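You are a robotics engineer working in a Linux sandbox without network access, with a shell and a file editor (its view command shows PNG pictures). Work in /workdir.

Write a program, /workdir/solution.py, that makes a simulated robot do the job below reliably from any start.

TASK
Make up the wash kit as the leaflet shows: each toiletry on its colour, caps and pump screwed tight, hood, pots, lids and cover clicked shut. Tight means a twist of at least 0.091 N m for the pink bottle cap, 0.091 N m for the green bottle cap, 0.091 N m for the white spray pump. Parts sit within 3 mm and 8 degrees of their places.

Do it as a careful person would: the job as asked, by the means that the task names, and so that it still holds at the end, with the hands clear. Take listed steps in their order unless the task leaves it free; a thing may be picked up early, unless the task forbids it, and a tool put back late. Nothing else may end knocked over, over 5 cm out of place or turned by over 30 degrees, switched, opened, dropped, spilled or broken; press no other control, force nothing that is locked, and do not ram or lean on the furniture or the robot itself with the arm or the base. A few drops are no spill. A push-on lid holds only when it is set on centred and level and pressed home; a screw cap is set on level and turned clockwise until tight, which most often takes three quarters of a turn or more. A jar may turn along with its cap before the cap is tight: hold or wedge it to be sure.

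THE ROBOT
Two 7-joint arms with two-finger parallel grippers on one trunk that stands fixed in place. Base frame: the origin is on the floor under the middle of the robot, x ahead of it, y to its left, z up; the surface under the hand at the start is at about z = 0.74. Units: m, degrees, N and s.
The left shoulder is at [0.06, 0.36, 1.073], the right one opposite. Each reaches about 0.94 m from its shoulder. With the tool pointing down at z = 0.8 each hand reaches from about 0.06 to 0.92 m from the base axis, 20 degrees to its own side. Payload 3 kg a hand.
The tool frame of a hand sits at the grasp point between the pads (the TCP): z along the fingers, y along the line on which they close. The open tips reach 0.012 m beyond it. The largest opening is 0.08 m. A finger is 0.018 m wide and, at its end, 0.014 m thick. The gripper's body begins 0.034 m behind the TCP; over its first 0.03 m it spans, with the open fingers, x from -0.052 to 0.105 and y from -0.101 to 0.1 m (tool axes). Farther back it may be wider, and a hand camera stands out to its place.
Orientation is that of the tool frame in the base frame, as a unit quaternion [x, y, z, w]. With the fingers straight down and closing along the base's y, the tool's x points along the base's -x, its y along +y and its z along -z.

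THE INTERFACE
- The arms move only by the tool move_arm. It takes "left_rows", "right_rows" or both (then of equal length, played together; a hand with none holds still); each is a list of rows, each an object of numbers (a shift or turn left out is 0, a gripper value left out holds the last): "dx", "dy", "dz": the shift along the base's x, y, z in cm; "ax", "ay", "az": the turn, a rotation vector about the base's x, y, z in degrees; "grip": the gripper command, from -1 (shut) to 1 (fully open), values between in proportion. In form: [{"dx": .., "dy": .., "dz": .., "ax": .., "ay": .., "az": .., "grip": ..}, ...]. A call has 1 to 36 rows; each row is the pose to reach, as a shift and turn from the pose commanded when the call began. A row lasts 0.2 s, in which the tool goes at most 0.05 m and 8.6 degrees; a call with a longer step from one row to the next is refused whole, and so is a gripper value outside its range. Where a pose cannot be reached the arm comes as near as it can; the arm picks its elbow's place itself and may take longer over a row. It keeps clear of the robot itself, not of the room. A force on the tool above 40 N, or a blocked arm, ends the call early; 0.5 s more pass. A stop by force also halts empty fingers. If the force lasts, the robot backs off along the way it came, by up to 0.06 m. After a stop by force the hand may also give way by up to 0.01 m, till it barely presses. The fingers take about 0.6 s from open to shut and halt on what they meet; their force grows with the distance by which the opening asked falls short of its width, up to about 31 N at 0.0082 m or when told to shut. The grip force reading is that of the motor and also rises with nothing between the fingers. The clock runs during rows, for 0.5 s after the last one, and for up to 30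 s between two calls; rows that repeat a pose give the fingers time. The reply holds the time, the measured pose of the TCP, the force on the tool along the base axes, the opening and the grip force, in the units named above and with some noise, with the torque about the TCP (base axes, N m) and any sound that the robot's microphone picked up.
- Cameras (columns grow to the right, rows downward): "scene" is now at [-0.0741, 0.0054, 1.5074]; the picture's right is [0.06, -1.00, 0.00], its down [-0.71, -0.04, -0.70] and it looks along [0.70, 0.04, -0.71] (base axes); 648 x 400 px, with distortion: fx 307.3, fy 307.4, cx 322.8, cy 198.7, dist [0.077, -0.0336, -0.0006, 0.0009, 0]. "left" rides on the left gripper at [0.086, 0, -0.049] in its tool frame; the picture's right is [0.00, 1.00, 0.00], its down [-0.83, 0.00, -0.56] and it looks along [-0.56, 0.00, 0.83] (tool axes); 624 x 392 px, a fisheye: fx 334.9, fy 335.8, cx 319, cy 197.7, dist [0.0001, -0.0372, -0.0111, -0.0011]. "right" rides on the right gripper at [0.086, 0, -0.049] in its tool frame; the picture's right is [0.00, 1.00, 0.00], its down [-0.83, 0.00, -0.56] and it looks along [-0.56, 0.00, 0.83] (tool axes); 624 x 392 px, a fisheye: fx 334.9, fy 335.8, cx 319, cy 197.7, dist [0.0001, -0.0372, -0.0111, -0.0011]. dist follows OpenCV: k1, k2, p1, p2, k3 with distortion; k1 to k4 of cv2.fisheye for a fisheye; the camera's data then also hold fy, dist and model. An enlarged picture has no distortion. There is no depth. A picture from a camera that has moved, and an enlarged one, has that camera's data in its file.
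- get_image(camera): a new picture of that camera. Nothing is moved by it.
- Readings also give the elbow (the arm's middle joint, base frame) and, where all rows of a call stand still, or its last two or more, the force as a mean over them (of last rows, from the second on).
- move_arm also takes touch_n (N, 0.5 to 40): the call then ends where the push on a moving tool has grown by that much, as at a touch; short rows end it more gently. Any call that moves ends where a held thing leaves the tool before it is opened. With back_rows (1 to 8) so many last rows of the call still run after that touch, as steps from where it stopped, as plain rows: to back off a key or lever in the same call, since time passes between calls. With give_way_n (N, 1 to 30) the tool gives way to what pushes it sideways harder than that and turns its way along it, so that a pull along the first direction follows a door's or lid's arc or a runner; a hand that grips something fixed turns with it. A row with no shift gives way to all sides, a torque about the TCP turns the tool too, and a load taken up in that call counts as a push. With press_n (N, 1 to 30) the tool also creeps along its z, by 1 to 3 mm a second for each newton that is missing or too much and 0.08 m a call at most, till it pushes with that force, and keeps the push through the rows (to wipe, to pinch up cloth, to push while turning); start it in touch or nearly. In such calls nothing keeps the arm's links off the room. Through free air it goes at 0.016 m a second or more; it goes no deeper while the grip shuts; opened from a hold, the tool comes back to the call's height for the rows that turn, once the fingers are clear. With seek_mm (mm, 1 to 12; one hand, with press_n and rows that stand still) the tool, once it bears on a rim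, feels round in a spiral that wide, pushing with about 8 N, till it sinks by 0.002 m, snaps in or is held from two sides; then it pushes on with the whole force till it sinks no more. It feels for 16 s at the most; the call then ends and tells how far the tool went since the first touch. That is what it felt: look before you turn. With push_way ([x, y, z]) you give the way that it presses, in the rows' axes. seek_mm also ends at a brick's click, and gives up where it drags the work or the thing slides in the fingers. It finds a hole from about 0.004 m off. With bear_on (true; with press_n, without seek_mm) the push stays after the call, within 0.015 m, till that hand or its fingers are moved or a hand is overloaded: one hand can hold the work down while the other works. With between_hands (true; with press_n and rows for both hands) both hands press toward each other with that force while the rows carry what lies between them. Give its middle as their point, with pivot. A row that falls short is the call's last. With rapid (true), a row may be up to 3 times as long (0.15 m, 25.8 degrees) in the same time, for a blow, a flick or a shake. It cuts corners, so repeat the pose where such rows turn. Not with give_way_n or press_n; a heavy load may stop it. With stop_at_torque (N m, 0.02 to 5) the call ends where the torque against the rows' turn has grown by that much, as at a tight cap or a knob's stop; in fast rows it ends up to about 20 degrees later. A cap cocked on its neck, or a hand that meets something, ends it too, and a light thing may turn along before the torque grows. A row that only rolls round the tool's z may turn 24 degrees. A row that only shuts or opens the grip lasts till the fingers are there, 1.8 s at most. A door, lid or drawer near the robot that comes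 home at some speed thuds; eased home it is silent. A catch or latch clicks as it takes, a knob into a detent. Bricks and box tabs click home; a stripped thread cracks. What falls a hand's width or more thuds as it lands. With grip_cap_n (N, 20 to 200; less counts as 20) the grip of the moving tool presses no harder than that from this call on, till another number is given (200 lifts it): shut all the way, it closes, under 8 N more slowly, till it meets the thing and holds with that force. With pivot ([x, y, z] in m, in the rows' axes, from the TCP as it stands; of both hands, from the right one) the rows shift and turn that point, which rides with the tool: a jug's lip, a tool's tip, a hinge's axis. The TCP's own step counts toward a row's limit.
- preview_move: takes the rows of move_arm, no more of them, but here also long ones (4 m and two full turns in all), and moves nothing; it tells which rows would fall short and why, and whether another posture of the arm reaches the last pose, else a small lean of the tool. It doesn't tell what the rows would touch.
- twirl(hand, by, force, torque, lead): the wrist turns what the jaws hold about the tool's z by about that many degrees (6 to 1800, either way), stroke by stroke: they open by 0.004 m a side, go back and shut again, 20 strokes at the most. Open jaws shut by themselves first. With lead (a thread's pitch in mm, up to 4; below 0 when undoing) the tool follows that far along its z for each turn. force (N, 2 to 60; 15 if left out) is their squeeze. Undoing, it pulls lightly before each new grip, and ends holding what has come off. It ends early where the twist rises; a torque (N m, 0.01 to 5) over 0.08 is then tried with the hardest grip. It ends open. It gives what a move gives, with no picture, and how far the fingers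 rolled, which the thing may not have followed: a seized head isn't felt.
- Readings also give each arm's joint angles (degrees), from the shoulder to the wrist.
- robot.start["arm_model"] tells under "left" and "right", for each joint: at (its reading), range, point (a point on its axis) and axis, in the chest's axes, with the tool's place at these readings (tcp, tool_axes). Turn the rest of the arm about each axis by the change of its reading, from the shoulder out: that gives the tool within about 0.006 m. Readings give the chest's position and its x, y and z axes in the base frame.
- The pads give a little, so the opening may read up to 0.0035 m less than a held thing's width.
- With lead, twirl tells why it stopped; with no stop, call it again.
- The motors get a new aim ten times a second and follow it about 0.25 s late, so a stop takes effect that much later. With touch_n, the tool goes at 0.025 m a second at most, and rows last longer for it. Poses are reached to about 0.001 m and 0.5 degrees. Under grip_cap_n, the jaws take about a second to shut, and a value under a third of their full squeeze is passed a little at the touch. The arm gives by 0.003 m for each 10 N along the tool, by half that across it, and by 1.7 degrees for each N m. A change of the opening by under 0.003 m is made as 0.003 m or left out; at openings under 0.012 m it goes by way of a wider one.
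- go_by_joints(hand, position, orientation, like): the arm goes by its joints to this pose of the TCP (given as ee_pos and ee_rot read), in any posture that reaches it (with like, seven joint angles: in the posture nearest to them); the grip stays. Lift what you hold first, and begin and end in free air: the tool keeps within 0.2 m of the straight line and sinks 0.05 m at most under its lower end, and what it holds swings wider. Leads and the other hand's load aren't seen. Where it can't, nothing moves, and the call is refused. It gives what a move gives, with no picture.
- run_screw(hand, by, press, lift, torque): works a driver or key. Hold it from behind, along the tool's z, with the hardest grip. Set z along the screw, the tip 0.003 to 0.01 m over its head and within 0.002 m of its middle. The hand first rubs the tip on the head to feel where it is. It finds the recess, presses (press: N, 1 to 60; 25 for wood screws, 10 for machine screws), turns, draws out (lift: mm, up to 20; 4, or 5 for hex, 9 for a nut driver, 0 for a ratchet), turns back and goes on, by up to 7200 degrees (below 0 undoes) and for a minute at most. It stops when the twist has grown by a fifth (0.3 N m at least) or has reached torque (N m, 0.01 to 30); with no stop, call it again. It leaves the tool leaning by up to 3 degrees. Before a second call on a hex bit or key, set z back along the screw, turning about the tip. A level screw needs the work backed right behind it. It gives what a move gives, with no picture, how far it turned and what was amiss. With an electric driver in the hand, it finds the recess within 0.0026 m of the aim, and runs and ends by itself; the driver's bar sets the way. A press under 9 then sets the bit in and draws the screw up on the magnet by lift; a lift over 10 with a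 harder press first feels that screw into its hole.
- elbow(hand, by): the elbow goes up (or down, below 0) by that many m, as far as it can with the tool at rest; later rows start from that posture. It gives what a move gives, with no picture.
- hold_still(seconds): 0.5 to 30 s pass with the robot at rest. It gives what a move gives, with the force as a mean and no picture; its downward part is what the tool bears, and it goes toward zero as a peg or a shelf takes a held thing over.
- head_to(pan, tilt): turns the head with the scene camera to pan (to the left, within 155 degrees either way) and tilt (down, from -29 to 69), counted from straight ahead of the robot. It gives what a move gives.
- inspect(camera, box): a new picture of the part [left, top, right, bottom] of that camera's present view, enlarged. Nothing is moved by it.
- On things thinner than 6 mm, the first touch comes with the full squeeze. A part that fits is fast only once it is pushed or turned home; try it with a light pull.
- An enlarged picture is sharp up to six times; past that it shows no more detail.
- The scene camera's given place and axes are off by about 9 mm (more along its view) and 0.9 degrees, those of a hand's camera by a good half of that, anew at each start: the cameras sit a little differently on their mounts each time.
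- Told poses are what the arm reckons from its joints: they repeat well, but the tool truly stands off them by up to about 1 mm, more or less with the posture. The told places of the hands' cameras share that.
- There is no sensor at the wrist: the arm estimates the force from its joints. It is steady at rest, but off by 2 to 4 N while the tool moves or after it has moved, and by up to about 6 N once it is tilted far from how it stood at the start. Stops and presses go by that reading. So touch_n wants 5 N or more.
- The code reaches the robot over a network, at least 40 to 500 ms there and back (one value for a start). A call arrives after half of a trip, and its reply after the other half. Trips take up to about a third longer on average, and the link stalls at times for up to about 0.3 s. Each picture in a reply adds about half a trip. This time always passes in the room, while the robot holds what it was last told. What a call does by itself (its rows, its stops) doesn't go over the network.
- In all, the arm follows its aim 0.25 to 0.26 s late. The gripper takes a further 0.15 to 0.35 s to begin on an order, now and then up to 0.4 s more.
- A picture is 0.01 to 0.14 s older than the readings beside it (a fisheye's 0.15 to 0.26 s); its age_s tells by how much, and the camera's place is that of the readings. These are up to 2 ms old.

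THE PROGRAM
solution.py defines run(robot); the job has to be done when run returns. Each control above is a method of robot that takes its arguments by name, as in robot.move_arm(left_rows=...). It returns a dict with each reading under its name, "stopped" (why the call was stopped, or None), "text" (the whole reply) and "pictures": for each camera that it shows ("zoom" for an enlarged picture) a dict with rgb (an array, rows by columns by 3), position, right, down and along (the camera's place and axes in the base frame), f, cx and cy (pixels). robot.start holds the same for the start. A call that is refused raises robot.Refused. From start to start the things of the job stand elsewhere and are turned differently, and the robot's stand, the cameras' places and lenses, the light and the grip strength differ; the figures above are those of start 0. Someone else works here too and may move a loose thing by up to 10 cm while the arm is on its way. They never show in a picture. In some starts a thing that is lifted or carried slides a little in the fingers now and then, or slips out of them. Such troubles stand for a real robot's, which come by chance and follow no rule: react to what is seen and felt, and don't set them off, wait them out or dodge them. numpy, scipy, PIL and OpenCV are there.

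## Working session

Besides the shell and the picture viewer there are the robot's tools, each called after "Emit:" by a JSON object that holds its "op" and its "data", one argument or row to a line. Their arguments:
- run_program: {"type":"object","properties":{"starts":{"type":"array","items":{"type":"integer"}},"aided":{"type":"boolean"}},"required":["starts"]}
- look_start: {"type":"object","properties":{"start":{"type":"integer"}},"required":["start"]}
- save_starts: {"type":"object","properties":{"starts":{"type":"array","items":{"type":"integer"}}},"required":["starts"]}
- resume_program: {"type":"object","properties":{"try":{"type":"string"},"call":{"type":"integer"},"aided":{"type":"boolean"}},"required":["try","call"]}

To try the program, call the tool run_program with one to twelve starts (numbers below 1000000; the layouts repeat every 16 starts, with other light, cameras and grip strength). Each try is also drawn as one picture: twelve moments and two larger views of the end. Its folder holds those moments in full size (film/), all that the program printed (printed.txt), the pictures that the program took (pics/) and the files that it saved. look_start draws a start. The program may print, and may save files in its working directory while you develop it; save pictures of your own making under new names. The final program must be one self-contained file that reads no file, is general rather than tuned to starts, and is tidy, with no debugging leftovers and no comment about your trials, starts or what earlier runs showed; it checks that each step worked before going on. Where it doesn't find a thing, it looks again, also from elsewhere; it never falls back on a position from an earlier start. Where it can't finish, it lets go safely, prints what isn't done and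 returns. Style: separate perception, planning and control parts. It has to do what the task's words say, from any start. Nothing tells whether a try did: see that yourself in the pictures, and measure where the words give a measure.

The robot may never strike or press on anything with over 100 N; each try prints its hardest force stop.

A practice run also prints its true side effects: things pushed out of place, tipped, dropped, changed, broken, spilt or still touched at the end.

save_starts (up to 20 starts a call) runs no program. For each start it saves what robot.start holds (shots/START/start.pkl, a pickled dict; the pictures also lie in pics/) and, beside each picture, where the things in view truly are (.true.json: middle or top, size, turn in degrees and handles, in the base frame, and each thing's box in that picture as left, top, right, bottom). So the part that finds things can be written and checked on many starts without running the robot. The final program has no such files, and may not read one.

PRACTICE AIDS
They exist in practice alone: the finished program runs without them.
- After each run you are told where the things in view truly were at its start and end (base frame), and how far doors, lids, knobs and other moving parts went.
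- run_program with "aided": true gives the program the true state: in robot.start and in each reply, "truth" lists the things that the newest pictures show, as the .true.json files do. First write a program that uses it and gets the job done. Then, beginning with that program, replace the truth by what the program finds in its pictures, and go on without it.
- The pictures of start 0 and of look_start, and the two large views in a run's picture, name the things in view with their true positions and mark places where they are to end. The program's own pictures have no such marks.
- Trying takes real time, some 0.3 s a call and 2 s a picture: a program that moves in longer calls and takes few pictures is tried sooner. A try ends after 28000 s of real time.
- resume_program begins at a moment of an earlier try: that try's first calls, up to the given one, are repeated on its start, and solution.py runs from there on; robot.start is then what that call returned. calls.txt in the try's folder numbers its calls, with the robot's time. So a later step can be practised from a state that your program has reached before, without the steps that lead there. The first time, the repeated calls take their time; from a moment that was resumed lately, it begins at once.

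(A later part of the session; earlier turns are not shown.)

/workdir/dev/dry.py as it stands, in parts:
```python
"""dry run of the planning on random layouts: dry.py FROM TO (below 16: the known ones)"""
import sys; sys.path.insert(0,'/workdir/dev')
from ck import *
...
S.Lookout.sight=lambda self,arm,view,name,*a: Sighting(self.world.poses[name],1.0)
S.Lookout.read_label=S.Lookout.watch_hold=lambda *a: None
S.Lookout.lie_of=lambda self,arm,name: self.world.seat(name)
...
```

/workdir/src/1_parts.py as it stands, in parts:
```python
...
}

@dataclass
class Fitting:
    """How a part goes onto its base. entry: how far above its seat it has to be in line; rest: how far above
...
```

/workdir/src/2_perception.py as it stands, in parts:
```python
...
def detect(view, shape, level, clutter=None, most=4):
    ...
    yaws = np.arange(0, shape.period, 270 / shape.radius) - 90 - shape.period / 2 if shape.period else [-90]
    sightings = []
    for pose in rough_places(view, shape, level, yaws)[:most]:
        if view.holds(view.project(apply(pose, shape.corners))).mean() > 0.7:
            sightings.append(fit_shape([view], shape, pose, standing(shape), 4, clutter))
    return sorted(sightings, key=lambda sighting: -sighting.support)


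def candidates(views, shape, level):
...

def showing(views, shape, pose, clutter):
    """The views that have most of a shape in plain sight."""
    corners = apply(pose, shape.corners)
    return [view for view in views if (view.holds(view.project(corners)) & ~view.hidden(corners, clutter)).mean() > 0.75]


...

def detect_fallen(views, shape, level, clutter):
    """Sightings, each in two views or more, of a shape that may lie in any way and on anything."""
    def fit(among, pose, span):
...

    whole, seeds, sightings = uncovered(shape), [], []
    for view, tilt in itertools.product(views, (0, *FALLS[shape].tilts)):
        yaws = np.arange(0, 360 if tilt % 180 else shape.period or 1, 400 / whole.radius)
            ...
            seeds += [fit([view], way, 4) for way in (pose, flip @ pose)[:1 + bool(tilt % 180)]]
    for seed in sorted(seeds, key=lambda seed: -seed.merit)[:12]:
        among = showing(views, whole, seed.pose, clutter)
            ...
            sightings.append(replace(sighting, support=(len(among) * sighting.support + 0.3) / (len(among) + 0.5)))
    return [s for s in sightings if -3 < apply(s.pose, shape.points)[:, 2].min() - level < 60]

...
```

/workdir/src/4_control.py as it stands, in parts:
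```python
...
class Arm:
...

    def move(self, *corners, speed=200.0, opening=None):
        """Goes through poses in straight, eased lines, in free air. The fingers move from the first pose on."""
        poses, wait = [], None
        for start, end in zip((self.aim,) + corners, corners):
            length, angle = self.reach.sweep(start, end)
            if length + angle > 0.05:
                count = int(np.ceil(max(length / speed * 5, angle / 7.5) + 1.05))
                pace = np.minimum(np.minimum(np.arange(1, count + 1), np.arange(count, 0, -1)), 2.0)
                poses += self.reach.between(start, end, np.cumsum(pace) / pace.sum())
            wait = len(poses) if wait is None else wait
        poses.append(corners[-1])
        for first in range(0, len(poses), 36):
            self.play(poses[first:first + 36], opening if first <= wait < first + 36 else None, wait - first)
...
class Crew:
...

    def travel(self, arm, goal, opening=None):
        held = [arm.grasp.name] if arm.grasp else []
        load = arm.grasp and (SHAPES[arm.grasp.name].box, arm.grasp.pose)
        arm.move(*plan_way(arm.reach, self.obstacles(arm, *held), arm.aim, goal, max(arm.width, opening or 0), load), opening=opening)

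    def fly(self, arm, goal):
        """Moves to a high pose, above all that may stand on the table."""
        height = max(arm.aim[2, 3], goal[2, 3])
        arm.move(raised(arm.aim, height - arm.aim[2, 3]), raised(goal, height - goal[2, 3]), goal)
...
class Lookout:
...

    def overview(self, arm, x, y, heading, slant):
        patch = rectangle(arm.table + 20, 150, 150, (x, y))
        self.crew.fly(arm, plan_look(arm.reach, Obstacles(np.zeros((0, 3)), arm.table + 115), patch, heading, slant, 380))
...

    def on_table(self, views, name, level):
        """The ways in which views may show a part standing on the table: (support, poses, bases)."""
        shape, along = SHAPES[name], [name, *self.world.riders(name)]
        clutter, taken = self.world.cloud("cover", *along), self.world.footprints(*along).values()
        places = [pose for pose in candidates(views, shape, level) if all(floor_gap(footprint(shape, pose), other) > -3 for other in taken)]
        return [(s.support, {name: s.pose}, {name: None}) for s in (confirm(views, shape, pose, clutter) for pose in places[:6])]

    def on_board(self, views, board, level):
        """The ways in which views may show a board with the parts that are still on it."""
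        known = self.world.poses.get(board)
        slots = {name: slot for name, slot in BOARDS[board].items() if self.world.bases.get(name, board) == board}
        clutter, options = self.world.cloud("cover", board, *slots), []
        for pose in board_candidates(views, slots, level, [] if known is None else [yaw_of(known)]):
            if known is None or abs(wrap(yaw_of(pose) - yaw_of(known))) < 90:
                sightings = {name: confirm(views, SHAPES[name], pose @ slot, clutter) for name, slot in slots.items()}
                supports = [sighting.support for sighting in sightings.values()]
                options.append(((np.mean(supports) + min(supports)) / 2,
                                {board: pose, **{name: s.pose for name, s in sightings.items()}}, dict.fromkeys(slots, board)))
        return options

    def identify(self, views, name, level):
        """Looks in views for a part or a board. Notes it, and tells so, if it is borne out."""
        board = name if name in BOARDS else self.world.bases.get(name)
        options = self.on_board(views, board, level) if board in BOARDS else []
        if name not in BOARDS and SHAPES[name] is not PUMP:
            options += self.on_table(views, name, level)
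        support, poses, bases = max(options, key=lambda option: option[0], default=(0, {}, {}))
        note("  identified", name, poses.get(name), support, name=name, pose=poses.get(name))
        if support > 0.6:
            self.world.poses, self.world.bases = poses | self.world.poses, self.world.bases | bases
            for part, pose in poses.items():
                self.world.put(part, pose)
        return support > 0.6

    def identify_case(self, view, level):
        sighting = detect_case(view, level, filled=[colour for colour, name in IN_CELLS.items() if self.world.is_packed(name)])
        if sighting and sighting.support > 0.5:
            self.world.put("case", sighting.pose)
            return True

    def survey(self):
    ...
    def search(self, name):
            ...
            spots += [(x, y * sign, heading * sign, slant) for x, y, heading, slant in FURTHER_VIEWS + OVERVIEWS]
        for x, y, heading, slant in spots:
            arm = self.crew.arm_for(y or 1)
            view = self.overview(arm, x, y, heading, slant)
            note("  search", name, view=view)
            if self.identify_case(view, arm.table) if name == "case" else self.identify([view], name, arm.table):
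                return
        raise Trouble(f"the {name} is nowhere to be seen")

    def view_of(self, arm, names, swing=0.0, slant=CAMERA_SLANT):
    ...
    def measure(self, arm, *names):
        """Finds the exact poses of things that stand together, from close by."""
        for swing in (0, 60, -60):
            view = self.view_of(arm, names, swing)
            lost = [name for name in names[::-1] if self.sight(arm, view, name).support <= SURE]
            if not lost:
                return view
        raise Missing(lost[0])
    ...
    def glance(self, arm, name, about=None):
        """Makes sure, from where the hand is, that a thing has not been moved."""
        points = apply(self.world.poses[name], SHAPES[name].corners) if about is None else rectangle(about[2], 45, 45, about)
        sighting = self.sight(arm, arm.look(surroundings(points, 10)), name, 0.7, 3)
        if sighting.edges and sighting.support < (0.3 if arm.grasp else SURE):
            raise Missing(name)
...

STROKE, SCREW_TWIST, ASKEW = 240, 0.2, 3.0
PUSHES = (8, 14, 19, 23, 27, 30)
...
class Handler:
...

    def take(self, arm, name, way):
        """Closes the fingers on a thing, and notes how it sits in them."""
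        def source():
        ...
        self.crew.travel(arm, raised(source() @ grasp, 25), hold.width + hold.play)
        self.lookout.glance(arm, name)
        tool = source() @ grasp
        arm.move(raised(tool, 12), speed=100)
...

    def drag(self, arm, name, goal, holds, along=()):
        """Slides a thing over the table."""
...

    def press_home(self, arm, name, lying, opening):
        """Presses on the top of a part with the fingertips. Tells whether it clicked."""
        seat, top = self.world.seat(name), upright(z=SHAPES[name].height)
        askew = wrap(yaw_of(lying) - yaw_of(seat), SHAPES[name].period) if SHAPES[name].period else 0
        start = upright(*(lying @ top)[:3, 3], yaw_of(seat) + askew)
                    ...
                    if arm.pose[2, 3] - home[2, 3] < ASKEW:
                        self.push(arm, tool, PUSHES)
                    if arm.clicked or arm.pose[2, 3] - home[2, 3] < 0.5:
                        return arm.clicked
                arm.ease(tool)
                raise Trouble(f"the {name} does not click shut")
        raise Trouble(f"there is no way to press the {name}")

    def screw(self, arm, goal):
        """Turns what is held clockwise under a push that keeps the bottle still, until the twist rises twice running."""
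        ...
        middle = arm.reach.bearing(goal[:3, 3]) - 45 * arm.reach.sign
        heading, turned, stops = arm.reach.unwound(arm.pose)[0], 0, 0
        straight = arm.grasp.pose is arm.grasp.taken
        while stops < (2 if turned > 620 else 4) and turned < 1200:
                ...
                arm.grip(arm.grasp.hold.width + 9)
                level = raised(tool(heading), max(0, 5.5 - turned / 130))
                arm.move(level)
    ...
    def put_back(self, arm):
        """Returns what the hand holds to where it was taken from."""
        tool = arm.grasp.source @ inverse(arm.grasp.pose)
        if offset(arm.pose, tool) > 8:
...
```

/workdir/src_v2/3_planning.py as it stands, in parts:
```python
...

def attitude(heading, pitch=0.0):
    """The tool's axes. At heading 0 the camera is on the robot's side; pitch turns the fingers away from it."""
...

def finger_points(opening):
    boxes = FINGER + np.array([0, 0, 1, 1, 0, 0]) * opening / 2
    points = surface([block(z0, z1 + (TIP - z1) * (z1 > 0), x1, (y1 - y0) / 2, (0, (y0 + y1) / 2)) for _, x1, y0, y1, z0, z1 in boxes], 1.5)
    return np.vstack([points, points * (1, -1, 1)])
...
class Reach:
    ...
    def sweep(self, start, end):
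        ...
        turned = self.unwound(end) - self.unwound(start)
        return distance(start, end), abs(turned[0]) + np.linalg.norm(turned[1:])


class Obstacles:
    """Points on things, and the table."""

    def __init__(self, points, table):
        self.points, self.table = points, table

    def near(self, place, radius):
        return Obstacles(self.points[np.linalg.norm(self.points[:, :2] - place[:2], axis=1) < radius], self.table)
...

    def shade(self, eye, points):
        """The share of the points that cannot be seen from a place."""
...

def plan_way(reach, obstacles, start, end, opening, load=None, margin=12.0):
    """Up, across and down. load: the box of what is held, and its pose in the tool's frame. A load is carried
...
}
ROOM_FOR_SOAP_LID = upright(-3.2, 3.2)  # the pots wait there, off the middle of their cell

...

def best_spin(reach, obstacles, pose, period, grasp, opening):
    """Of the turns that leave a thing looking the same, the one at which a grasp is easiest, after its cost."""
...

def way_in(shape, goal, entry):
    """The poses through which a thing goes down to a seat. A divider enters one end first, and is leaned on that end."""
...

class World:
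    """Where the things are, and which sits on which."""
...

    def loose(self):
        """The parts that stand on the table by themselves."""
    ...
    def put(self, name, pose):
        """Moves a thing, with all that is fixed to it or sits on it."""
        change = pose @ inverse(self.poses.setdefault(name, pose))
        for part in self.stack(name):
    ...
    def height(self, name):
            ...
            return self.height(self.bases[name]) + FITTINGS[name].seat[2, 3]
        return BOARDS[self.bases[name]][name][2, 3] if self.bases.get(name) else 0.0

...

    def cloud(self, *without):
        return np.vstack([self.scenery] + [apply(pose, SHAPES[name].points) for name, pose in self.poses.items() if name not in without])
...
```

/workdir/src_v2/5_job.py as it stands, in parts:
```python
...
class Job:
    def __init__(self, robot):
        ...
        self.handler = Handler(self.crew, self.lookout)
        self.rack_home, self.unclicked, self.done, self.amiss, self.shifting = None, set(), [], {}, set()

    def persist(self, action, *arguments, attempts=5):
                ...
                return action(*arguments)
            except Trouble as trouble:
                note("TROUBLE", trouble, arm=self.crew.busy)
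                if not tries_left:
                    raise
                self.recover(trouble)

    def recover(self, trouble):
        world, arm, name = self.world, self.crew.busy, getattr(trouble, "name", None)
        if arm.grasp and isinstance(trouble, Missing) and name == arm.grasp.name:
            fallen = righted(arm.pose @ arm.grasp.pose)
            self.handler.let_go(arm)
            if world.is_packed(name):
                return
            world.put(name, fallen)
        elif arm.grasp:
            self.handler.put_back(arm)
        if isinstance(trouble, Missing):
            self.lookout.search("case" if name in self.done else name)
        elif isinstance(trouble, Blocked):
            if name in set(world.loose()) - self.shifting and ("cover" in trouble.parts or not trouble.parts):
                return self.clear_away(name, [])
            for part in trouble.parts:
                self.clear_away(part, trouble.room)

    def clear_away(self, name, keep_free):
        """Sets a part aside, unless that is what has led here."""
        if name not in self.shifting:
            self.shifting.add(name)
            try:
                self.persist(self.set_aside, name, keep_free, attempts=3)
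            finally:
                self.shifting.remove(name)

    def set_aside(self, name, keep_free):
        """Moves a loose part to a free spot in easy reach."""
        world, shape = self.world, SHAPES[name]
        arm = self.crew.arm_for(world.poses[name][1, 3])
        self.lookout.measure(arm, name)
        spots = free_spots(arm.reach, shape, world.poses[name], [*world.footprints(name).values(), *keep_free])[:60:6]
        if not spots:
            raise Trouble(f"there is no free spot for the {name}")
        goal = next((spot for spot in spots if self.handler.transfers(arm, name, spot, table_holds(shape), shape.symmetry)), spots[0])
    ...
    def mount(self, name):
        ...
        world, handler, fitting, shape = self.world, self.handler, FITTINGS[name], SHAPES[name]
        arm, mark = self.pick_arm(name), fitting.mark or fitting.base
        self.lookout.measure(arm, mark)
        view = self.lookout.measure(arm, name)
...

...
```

```bash
cd /workdir && cat > /tmp/e2.py <<'EOF'
import sys; sys.path.insert(0,'/workdir/dev')
from p import sub
P='/workdir/src/1_parts.py'; V='/workdir/src/2_perception.py'; L='/workdir/src/3_planning.py'; C='/workdir/src/4_control.py'; J='/workdir/src/5_job.py'
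def swap(f,a,b,new):
    s=open(f).read(); i=s.index(a); j=s.index(b,i); open(f,'w').write(s[:i]+new+s[j:])
# ---------------- perception
sub(V,'''def showing(views, shape, pose, clutter):''','''def showing(views, shape, pose, clutter, share=0.75):''')
sub(V,'''~view.hidden(corners, clutter)).mean() > 0.75]''','''~view.hidden(corners, clutter)).mean() > share]''')
sub(V,'''def detect_fallen(views, shape, level, clutter):
    """Sightings, each in two views or more, of a shape that may lie in any way and on anything."""''','''def detect_fallen(views, shape, level, clutter, guesses):
    """Sightings, each in two views or more, of a shape that may lie in any way and on anything."""''')
sub(V,'''    whole, seeds, sightings = uncovered(shape), [], []
''','''    whole, seeds = uncovered(shape), []
''')
swap(V,'''    for seed in sorted(seeds, key=lambda seed: -seed.merit)[:12]:''','''    return [s for s in sightings if -3 <''','''    sightings = []
    for pose in guesses + [seed.pose for seed in sorted(seeds, key=lambda seed: -seed.merit)[:14] if seed.support > 0.45]:
        among = showing(views, whole, pose, clutter, 0.55)
        if len(among) > 1:
            sighting = fit(among, fit(among, pose, 8).pose, 2)
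            sightings.append(replace(sighting, support=(len(among) * sighting.support + 0.3) / (len(among) + 0.5)))
''')
sub(V,'''level < 60]''','''level < 100]''')
# ---------------- planning
sub(L,'''def attitude(heading''','''BODY_POINTS = surface([block(z0, z1, (x1 - x0) / 2, y1, ((x0 + x1) / 2, 0)) for x0, x1, _, y1, z0, z1 in BODY], 10)


def attitude(heading''')
s=open(L).read().replace('float)\n\n\nBODY_POINTS','float)\nBODY_POINTS'); open(L,'w').write(s)
sub(L,'''def finger_points(opening):''','''def finger_points(opening, step=1.5):''')
sub(L,'''z0, z1 in boxes], 1.5)''','''z0, z1 in boxes], step)''')
sub(L,'''        return distance(start, end), abs(turned[0]) + np.linalg.norm(turned[1:])
''','''        return distance(start, end), abs(turned[0]) + np.linalg.norm(turned[1:])

    def paced(self, line, speed):
        """Poses, one for each row, that go along a line of poses and ease in and out."""
        rows = np.cumsum([0] + [max(length / speed * 5, angle / 7.5) + 1e-6 for length, angle in map(self.sweep, line, line[1:])])
        count = int(np.ceil(rows[-1] + 1.05)) if rows[-1] > 0.002 else 0
        pace = np.minimum(np.minimum(np.arange(1, count + 1), np.arange(count, 0, -1)), 2.0)
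        at = np.interp(np.cumsum(pace) / max(pace.sum(), 1) * rows[-1], rows, np.arange(len(line)))
        return [self.between(line[k], line[k + 1], [f - k])[0] for k, f in zip(np.minimum(at, len(line) - 2).astype(int), at)]
''')
sub(L,'''    def shade(self, eye, points):''','''    def relief(self, margin):
        """A function that tells how high things stand within a margin of places, (x, y)."""
        def cells(places):
            return tuple(np.clip((places[..., k] - low) / 4, 0, 399).astype(int) for k, low in enumerate((0, -800)))

        heights = np.full((400, 400), self.table, np.float32)
        np.maximum.at(heights, cells(self.points), self.points[:, 2])
        heights = cv2.dilate(heights, cv2.getStructuringElement(cv2.MORPH_ELLIPSE, (margin // 2 + 1,) * 2))
        return lambda places: heights[cells(places)]

    def shade(self, eye, points):''')
swap(L,'def plan_way(','@dataclass\nclass Hold','''def plan_way(reach, obstacles, start, end, opening, margin=12.0):
    """Up, across and down with an empty hand. One that goes far stays above anything that may stand on the table."""
    def clear(tool):
        return obstacles.hand_gap(tool, opening, enough=margin) >= margin

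    length, angle = reach.sweep(start, end)
    if offset(start, end) > 150:
        obstacles = Obstacles(obstacles.points, obstacles.table + TUBE.height)
    fractions = np.linspace(0, 1, int(max(length / 20, angle / 10)) + 2)
    low = min(start[2, 3], end[2, 3])
    for height in np.arange(low, low + 330, 10):
        corners = [raised(pose, max(height - pose[2, 3], 0)) for pose in (start, end)]
        if all(map(clear, corners)) and all(map(clear, reach.between(*corners, fractions))):
            return corners + [end]
    raise Trouble("there is no free way")


SWERVES = [np.zeros(2)] + [far * turn("z", angle)[:2, 0] for far in (110, 230) for angle in range(0, 360, 45)]


def plan_carry(reach, obstacles, start, end, opening, load):
    """Up, along a curve and down with a load, given as points in the tool's frame. The curve keeps it low
    and over the bare table as far as it can."""
    def profile(places):
        steps = np.linalg.norm(np.gradient(places, axis=0), axis=1)
        needed = (near(places[:, None] + swept[..., :2]) + 9 - swept[..., 2]).max(axis=1)
        needed[[0, -1]] = np.maximum(needed[[0, -1]], (start[2, 3], end[2, 3]))
        heights = (needed - 1.5 * abs(steps.cumsum() - steps.cumsum()[:, None])).max(axis=1)
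        lengths = np.maximum(np.hypot(steps, np.gradient(heights)), 3 * angle / len(places))
        lengths[[0, -1]] += 0.4 * (heights[[0, -1]] - (start[2, 3], end[2, 3]))
        risks = (0.25 + ramp(heights + underside[:, 2] - obstacles.table, 10, 80) + 3 * ramp(places[:, 0], 570, 520)
                 + 1.2 * (around(places + underside[:, :2]) > obstacles.table + 5))
        return lengths @ risks if steps.max() < 16 else np.inf, np.c_[places, heights]

    def tools(line):
        return [make_pose(place, axes) for place, axes in zip(line, rotations)]

    length, angle = reach.sweep(start, end)
    along = np.linspace(0, 1, int(min(8 + length / 5 + angle / 5, 90)))[:, None]
    rotations = np.array([tool[:3, :3] for tool in reach.between(start, end, along[:, 0])])
    swept = np.vstack([BODY_POINTS, finger_points(opening, 7), load[::4]]).astype(np.float32) @ rotations.transpose(0, 2, 1).astype(np.float32)
    underside = np.c_[rotations[:, :2] @ load.mean(axis=0), (rotations[:, 2] @ load.T).min(axis=1)]
    near, around = obstacles.relief(16), obstacles.relief(36)
    straight = start[:2, 3] + along * (end - start)[:2, 3]
    curves = [straight + 3 * along * (1 - along) * ((1 - along) * first + along * last) for first in SWERVES for last in SWERVES]
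    _, line = cheapest([profile(curve.astype(np.float32)) for curve in curves],
                       lambda line: 10 * np.minimum([reach.cost(tool) for tool in tools(line)[::4]], 50).sum())[0]
    return tools(line)[0], tools(line), end


''')
swap(L,'def best_spin(','def way_in(','''def best_spin(reach, obstacles, pose, period, grasp, opening, like=None):
    """Of the turns that leave a thing looking the same, the one at which a grasp is easiest, after its cost.
    like: a pose of the tool from which it should not have to turn far."""
    def tool(spin):
        return pose @ upright(yaw=spin) @ grasp

    def turning(spin):
        return abs(wrap(heading_of(tool(spin)) - reach.bearing(pose[:3, 3]))) / 200 if like is None else reach.sweep(like, tool(spin))[1] / 90

    options = [(reach.cost(tool(spin)) + turning(spin), spin) for spin in range(0, 360, period or 15)]
    best = cheapest(options, lambda spin: room_cost(obstacles.hand_gap(tool(spin), opening, APPROACH)))
    return best[0] if best else (np.inf, 0)


def plan_transfers(reach, obstacles, source, goal, period, holds, most):
    """Ways to take a thing from one pose to another, each after its cost, best first."""
    options = [(abs(pitch) / 15 + hold.drop / 5 + hold.risk + k / 2, Transfer(hold, fingertips_at(np.array(spot), heading, pitch), ()))
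               for hold in holds for k, spot in enumerate(hold.spots) for heading in hold.turns for pitch in hold.pitches]
    at_source, at_goal = obstacles.near(source[:3, 3], 330), obstacles.near(goal[:3, 3], 330)

    def cost(way):
        put = best_spin(reach, at_goal, raised(goal, way.hold.drop), period, way.grasp, way.hold.width + way.hold.release)
        if put[0] == np.inf:
            return np.inf
        take = best_spin(reach, at_source, source, period, way.grasp, way.hold.width + way.hold.play, goal @ upright(yaw=put[1]) @ way.grasp)
        way.spins = take[1], put[1]
        return take[0] + put[0] + (period > 0 and take[1] != put[1])

    return cheapest(options, cost, most)


def fallen_grasps(reach, obstacles, shape, pose):
    """Ways, each after its cost, to take a fallen thing with the fingers closing level and square to its axis."""
    sides = [side for side in range(0, 360, shape.period or 30) if abs((pose @ upright(yaw=side))[2, 1]) < 0.3]
    sides = sides if shape is not TUBE else [90, 270]
    for side, (height, width), pitch, (x, z) in itertools.product(sides, FALLS[shape].waists, range(0, 360, 8), PAD_SPOTS):
        grasp = upright(z=height, yaw=side) @ make_pose(rotation=attitude(0, pitch)) @ upright(-x, 0, -z)
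        tool = pose @ grasp
        if tool[2, 2] < -0.4 and box_gaps(apply(inverse(grasp), shape.points[::5]), BODY).min() > 1.5:
            for play in (14, 6):
                cost = reach.cost(tool) + (abs(x) + z) / 6 + (14 - play) / 3
                if cost < np.inf and (gap := obstacles.hand_gap(tool, width + play, APPROACH)) > 0.8:
                    yield cost + room_cost(gap, 4) / 3, side, Transfer(Hold(width, (), play=play, squeeze=4.5), grasp, (0, 0))
                    break


def plan_righting(reach, obstacles, shape, pose, spots):
    """Ways to turn a fallen thing onto its foot at one of some spots, or onto its side if it is upside down:
    (transfer, the pose in which it is let go), best first. The hand turns about the line on which its fingers close."""
    def cost(option):
        way, lean, spot = option["way"], option["lean"], option["spot"]
        room, option["spin"] = best_spin(reach, obstacles, spot, 0, lean @ way.grasp, way.hold.width + way.hold.release, pose @ way.grasp)
        return room

    fall, floor, options = FALLS[shape], Obstacles(np.zeros((0, 3)), 0), []
    obstacles = obstacles.near(pose[:3, 3], 600)
    tilts, slack = ((0,), fall.steady) if tilt_of(pose) < 125 else ((fall.tilts[0], -fall.tilts[0]), 16)
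    for least, side, way in fallen_grasps(reach, obstacles.near(pose[:3, 3], 330), shape, pose):
        for tilt, left in itertools.product(tilts, (0, 0.5, -0.5, 1, -1) if slack else (0,)):
            lean = resting(shape, turn("zy", (-side, tilt + left * slack)))
            drop = max(0, 1.5 - floor.hand_gap(lean @ way.grasp, 0))
            if drop < 4 and (lean @ way.grasp)[2, 2] < -0.3:
                options += [(least + 3 * abs(left) + drop + k, dict(way=way, lean=raised(lean, drop), spot=spot)) for k, spot in enumerate(spots)]
    best = cheapest(sorted(options, key=lambda option: option[0])[:400], cost, 8)
    return [(o["way"], o["spot"] @ upright(yaw=o["spin"]) @ o["lean"]) for _, o in best]


''')
sub(L,'''ROOM_FOR_SOAP_LID =''','''APPROACH = (0, 12, 25, 40, 60, 85)
PAD_SPOTS = ((0, 3), (0, 8), (5, 8), (-5, 8))  # x and z in the tool's frame
ROOM_FOR_SOAP_LID =''')
sub(L,'''    def loose(self):''','''    def has_fallen(self, name):
        return self.bases.get(name) == FALLEN

    def loose(self):''')
sub(L,'''class World:''','''FALLEN = "fallen"  # the base of a part that lies anyhow


class World:''')
sub(L,'''        """Moves a thing, with all that is fixed to it or sits on it."""
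''','''        """Moves a thing, with all that is fixed to it or sits on it. The soap does not turn its holder with it."""
        if name == "soap" and self.is_packed(name):
            pose = upright(*pose[:3, 3], yaw_of(self.poses[name]))
''')
sub(L,'''    def cloud(self, *without):''','''    def place_of(self, name, pose, table):
        """The pose and base that go with a part that is seen after a fall."""
        fitting, level = FITTINGS[name], tilt_of(pose) < 12
        if level and (fitting.base == "case" or self.is_packed(fitting.base)):
            seat, period = self.seat(name), SHAPES[name].period
            askew = wrap(yaw_of(pose) - yaw_of(seat), period) if period and name != "tube" else 0
            if offset(pose, seat) < 6 and abs(askew) < 12 and pose[2, 3] - seat[2, 3] < fitting.rest + 6:
                return (righted(pose) if fitting.base == "case" and not fitting.rest else seat), fitting.base
        if tilt_of(pose) < 6 and pose[2, 3] - table < 2.5:
            return righted(pose, SHAPES[name].middle[2]), None
        return pose, FALLEN

    def is_taken(self, place, *without):
        """Whether a place lies within a part."""
        return any(box_gaps(apply(inverse(self.poses[name]), place[None]), SHAPES[name].box)[0] < 0
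                   for name in FITTINGS if name in self.poses and name not in without)

    def cloud(self, *without):''')
# ---------------- control
swap(C,'    def move(self, *corners','        for first in range(0, len(poses), 36):','''    def move(self, *corners, speed=200.0, opening=None):
        """Goes through poses in eased lines, in free air; a list of poses is a curve. The fingers move from the first pose on."""
        poses, wait, start = [], None, self.aim
        for corner in corners:
            line = [start] + (corner if isinstance(corner, list) else [corner])
            poses, start = poses + self.reach.paced(line, speed), line[-1]
            wait = len(poses) if wait is None else wait
        poses.append(start)
''')
swap(C,'    def travel(self, arm, goal, opening=None):','    def fly(','''    def travel(self, arm, goal, opening=None):
        if arm.grasp:
            load = apply(arm.grasp.pose, SHAPES[arm.grasp.name].points)
            arm.move(*plan_carry(arm.reach, self.obstacles(arm, arm.grasp.name), arm.aim, goal, arm.width, load), speed=120)
        else:
            arm.move(*plan_way(arm.reach, self.obstacles(arm), arm.aim, goal, max(arm.width, opening or 0)), opening=opening)

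''')
sub(C,'''    def overview(self, arm, x, y, heading, slant):
        patch = rectangle(arm.table + 20, 150, 150, (x, y))''','''    def overview(self, arm, x, y, heading, slant, half_width=150):
        patch = rectangle(arm.table + 20, 150, half_width, (x, y))''')
swap(C,'    def on_table(self, views','    def identify_case(','''    def on_table(self, views, name, level):
        """The ways in which views may show a part standing on the table: (sighting, poses, bases)."""
        shape, clutter, taken = SHAPES[name], self.world.cloud("cover", name), self.world.footprints(name).values()
        places = [pose for pose in candidates(views, shape, level) if all(floor_gap(footprint(shape, pose), other) > -3 for other in taken)]
        return [(s, {name: righted(s.pose)}, {name: None}) for s in (confirm(views, shape, pose, clutter) for pose in places[:6])]

    def on_board(self, views, board, level, name):
        """The ways in which views may show a board with the parts that are still on it, and with the one named."""
        known = self.world.poses.get(board)
        slots = {part: slot for part, slot in BOARDS[board].items() if self.world.bases.get(part, board) == board or part == name}
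        clutter, options = self.world.cloud("cover", board, *slots), []
        for pose in board_candidates(views, slots, level, [] if known is None else [yaw_of(known)]):
            if known is None or abs(wrap(yaw_of(pose) - yaw_of(known))) < 90 and offset(pose, known) < 130:
                sightings = {part: confirm(views, SHAPES[part], pose @ slot, clutter) for part, slot in slots.items()}
                supports = [sighting.support for sighting in sightings.values()]
                options.append((Sighting(pose, (np.mean(supports) + min(supports)) / 2),
                                {board: pose, **{part: righted(s.pose) for part, s in sightings.items()}}, dict.fromkeys(slots, board)))
        return options

    def after_fall(self, views, name, level):
        """The ways in which views may show a part that has fallen, maybe onto its own seat."""
        world, shape, options = self.world, SHAPES[name], []
        guesses = [raised(world.seat(name), FITTINGS[name].rest), world.poses[name]]
        for sighting in detect_fallen(views, shape, level, world.cloud("cover", name), guesses):
            pose, base = world.place_of(name, sighting.pose, level)
            if base == FITTINGS[name].base or not world.is_taken(apply(pose, shape.middle), name):
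                options.append((sighting, {name: pose}, {name: base}))
        return options

    def adopt(self, options, name, least=0.6):
        """Notes the best of the ways in which a thing may show, if it is borne out, and gives its sighting."""
        options = [option for option in options if option[0].support > least]
        for option in sorted(options, key=lambda option: -option[0].merit)[:4]:
            note("    option", option[0].support, option[0].merit, option[0].pose, tilt_of(option[0].pose), option[2].get(name))
        if options:
            sighting, poses, bases = max(options, key=lambda option: option[0].merit)
            note("  identified", name, poses.get(name), sighting.support, bases.get(name), name=name, pose=poses.get(name) @ upright(z=SHAPES[name].height / 2))
            self.world.poses |= poses
            self.world.bases |= bases
            return sighting

    def identify(self, views, name, level):
        """Looks in views for a board, or for a part: first where such a part stands, then wherever it may have fallen."""
        board = next((board for board in BOARDS if name in (board, *BOARDS[board])), None)
        options = self.on_board(views, board, level, name) if board else []
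        if name in FITTINGS and SHAPES[name] is not PUMP:
            options += self.on_table(views, name, level)
        if name in FITTINGS and name in self.world.poses and len(views) > 1:
            options += self.after_fall(views, name, level)
        return self.adopt(options, name)

    def examine(self, arm, name):
        """Looks closely from three sides how a part lies, and gives its sighting if it is there."""
        views = [self.view_of(arm, [name], swing) for swing in (-55, 0, 55)]
        for view in views:
            note("  examine", name, view=view)
        on_board = self.world.bases[name] in BOARDS and confirm(views, SHAPES[name], self.world.poses[name], self.world.cloud("cover", name))
        if on_board and on_board.support > 0.8:
            return on_board
        return self.adopt(self.after_fall(views, name, arm.table), name, SURE)

''')
sub(C,'''        for x, y, heading, slant in spots:
            arm = self.crew.arm_for(y or 1)
            view = self.overview(arm, x, y, heading, slant)
            note("  search", name, view=view)
            if self.identify_case(view, arm.table) if name == "case" else self.identify([view], name, arm.table):
                return
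        raise Trouble(f"the {name} is nowhere to be seen")
''','''        views = []
        for x, y, heading, slant in spots:
            arm = self.crew.arm_for(y or 1)
            views = [view for view in views[-2:] if view.camera is arm.camera] + [self.overview(arm, x, y, heading, slant)]
            note("  search", name, view=views[-1])
            if self.identify_case(views[-1], arm.table) if name == "case" else self.identify(views, name, arm.table):
                if last is None or name not in FITTINGS or self.examine(self.crew.arm_for(self.world.poses[name][1, 3]), name):
                    return
        raise Trouble(f"the {name} is nowhere to be seen")

    def look_over(self, arm, start, end):
        """Makes sure that no loose part near a way has been moved, and finds any that has."""
        view = self.overview(arm, *(start + end)[:2, 3] / 2, 0, 12, offset(start, end) / 2 + 110)
        hand = arm.in_view()
        note("  look over", view=view)
        for name in self.world.loose():
            shape, pose, clutter = SHAPES[name], self.world.poses[name], np.vstack([self.world.cloud("cover", name), hand])
            if showing([view], shape, pose, clutter, 0.9):
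                note("    still", name, confirm([view], shape, pose, clutter).support)
                if confirm([view], shape, pose, clutter).support < 0.5:
                    note("  MOVED", name)
                    self.search(name)
''')
sub(C,'''        """Finds the exact poses of things that stand together, from close by."""
''','''        """Finds the exact poses of things that stand together, from close by."""
        if self.world.has_fallen(names[0]):
            if not self.examine(arm, names[0]):
                raise Missing(names[0])
            return self.view_of(arm, names)
''')
sub(C,'''        """Makes sure, from where the hand is, that a thing has not been moved."""
''','''        """Makes sure, from where the hand is, that a thing has not been moved."""
        if self.world.has_fallen(name):
            return
''')
sub(C,'''    def take(self, arm, name, way):
        """Closes the fingers on a thing, and notes how it sits in them."""''','''    def take(self, arm, name, way, mark=None):
        """Closes the fingers on a thing, and notes how it sits in them. mark: what shows where it is, if not itself."""''')
sub(C,"        self.lookout.glance(arm, name)\n        tool = source()","        self.lookout.glance(arm, mark or name)\n        tool = source()")
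sub(C,'''    def screw(self, arm, goal):''','''    def screw(self, arm, goal, turned=0.0):''')
sub(C,'''        heading, turned, stops = arm.reach.unwound(arm.pose)[0], 0, 0
''','''        heading, stops = arm.reach.unwound(arm.pose)[0], 0
''')
sub(C,'''max(0, 5.5 - turned / 130))''','''max(0, THREAD - turned / TURN_PER_MM))''')
sub(C,'''STROKE, SCREW_TWIST, ASKEW = 240, 0.2, 3.0''','''STROKE, SCREW_TWIST, THREAD, TURN_PER_MM, ASKEW = 240, 0.2, 5.5, 130, 3.0''')
sub(C,'''    def press_home(self, arm, name, lying, opening):''','''    def press_home(self, arm, name, lying, opening, forces):''')
sub(C,'''self.push(arm, tool, PUSHES)''','''self.push(arm, tool, forces)''')
sub(C,'''if arm.clicked or arm.pose[2, 3] - home[2, 3] < 0.5:''','''if arm.clicked or arm.pose[2, 3] - home[2, 3] < (0.5 if forces is PUSHES else 1.5):''')
sub(C,'''raise Trouble(f"the {name} does not click shut")''','''raise Trouble(f"the {name} does not go home")''')
sub(C,'''        seat, top = self.world.seat(name), upright(z=SHAPES[name].height)
''','''        seat, top, arm.clicked = self.world.seat(name), upright(z=SHAPES[name].height), False
''')
sub(C,'''        """Returns what the hand holds to where it was taken from."""
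        tool =''','''        """Returns what the hand holds to where it was taken from, unless it is in the kit already."""
        if self.world.is_packed(arm.grasp.name):
            arm.ease(arm.pose)
            return self.let_go(arm)
        tool =''')
sub(C,'''    def drag(self, arm, name, goal, holds, along=()):''','''    def turn_over(self, arm, name, spots, entry=0.0, rest=0.0):
        """Takes a fallen part, and lets it go at one of some spots, a quarter turn nearer to upright. Gives its pose there."""
        source = self.world.poses[name]
        for way, goal in plan_righting(arm.reach, self.crew.obstacles(arm, name), SHAPES[name], source, spots):
            if arm.can_reach(source @ way.grasp, goal @ way.grasp):
                note("  righting", name, "take", angles_of(source @ way.grasp), "put", angles_of(goal @ way.grasp), "tilts", tilt_of(source), tilt_of(goal), way.grasp[:3, 3], goal)
                self.take(arm, name, way)
                self.carry(arm, goal, entry)
                self.lower(arm, goal, entry, rest + 2)
                self.let_go(arm)
                return goal

    def drag(self, arm, name, goal, holds, along=()):''')
# ---------------- job
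sub(J,'''self.rack_home, self.unclicked, self.done''','''self.rack_home, self.fastened, self.done''')
sub(J,'''            world.put(name, fallen)
''','''            world.poses[name] = fallen
''')
sub(J,'''            fallen = righted(arm.pose @ arm.grasp.pose)
''','''            fallen = raised(arm.pose @ arm.grasp.pose, arm.table - (arm.pose @ arm.grasp.pose)[2, 3])
''')
sub(J,'''        world, shape = self.world, SHAPES[name]
        arm = self.crew.arm_for(world.poses[name][1, 3])
        self.lookout.measure(arm, name)
''','''        world, shape = self.world, SHAPES[name]
        self.stand_up(name)
        self.lookout.look_over(self.crew.arm_for(world.poses[name][1, 3]), world.poses[name], world.poses[name])
        arm = self.crew.arm_for(world.poses[name][1, 3])
        self.lookout.measure(arm, name)
''')
sub(J,'''free_spots(arm.reach, shape, world.poses[name], [*world''','''free_spots(arm.reach, shape, world.standing(name, arm.table), [*world''')
sub(J,'''        self.handler.let_go(arm)
        world.put(name, goal)

''','''        self.handler.let_go(arm)
        world.poses[name], world.bases[name] = goal, None

    def stand_up(self, name):
        """Sets a part that has fallen over on its foot again. The pump cannot stand, so it goes into its bottle."""
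        world, shape = self.world, SHAPES[name]
        for _ in range(5):
            if not world.has_fallen(name) or tilt_of(world.poses[name]) < 12:
                return
            for arm in sorted(self.crew.arms, key=lambda arm: -arm.reach.sign * world.poses[name][1, 3]):
                self.crew.use(arm)
                if shape is PUMP:
                    self.lookout.measure(arm, FITTINGS[name].base)
                    goal = self.handler.turn_over(arm, name, [world.seat(name)], FITTINGS[name].entry, FITTINGS[name].rest)
                else:
                    spots = free_spots(arm.reach, shape, world.standing(name, arm.table), world.footprints(name).values())
                    goal = self.handler.turn_over(arm, name, spots[:80:20])
                if goal is not None:
                    break
            else:
                raise Trouble(f"there is no way to pick up the {name}")
            world.poses[name] = goal
            if not self.lookout.examine(arm, name):
                raise Missing(name)
        raise Trouble(f"the {name} does not stay upright")

''')
sub(L,'''        return BOARDS[self.bases[name]][name][2, 3] if self.bases.get(name) else 0.0''','''        return BOARDS[self.bases[name]][name][2, 3] if self.bases.get(name) in BOARDS else 0.0''')
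sub(J,'''        arm, mark = self.pick_arm(name), fitting.mark or fitting.base
''','''        self.lookout.look_over(self.pick_arm(name), world.poses[name], world.seat(name))
        arm, mark = self.pick_arm(name), fitting.mark or fitting.base
''')
swap(J,'''        except Missing:
            if not way.hold.drop:''','''    def true_up(''','''        except Trouble as trouble:
            if not way.hold.drop or not isinstance(trouble, Missing) and not fitting.fastening:
                raise
        world.poses[name], world.bases[name] = world.seat(name), fitting.base
        if fitting.fastening == "screw":
            handler.screw(arm, goal)
        elif fitting.fastening and not way.hold.drop:
            handler.push(arm, tool, PUSHES if fitting.fastening == "click" else PUSHES[:1])
        handler.let_go(arm)
        if arm.clicked or fitting.fastening not in ("click", "press"):
            self.fastened.add(name)

    def screw_down(self, name):
        """Screws tight a part that has been let go on its bottle."""
        world, arm, fitting = self.world, self.crew.use(self.crew.right), FITTINGS[name]
        self.lookout.measure(arm, fitting.base)
        sighting = self.lookout.examine(arm, name)
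        if not (sighting and world.is_packed(name)):
            raise Missing(name)
        above = np.clip(sighting.pose[2, 3] - world.seat(name)[2, 3], 0, THREAD)
        world.poses[name] = raised(world.seat(name), above)
        self.handler.take(arm, name, self.handler.choose(arm, name, world.seat(name), HOLDS[SHAPES[name]], 0), fitting.base)
        world.poses[name] = world.seat(name)
        self.handler.screw(arm, world.seat(name), (THREAD - above) * TURN_PER_MM)
        self.handler.let_go(arm)

    def press_down(self, name):
        """Presses home a part that has been let go on its seat."""
        arm, fitting = self.crew.busy, FITTINGS[name]
        clicks = fitting.fastening in ("click", "press")
        self.lookout.measure(arm, fitting.mark or name)
        lying = self.lookout.lie_of(arm, name) if fitting.mark else self.world.seat(name)
        clicked = self.handler.press_home(arm, name, lying, 22 * (name == "purple pot"), PUSHES if clicks else PUSHES[:1])
        self.amiss[name] = clicks and not clicked

''')
sub(J,'''        if not self.world.is_packed(name):
            self.mount(name)
        if name in self.unclicked:
            self.click_shut(name)
''','''        self.stand_up(name)
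        if not self.world.is_packed(name):
            self.mount(name)
        if FITTINGS[name].rest and name not in self.fastened:
            self.screw_down(name) if FITTINGS[name].fastening == "screw" else self.press_down(name)
            self.fastened.add(name)
''')
sub('/workdir/dev/dry.py','S.Lookout.read_label=S.Lookout.watch_hold=','S.Lookout.read_label=S.Lookout.look_over=S.Lookout.watch_hold=')
EOF
python3 /tmp/e2.py && python3 dev/dry.py 0 3
```

```text
0 ok 55s moved [] []
1 ok 53s moved ['blue bottle'] []
2 ok 53s moved [] []
```

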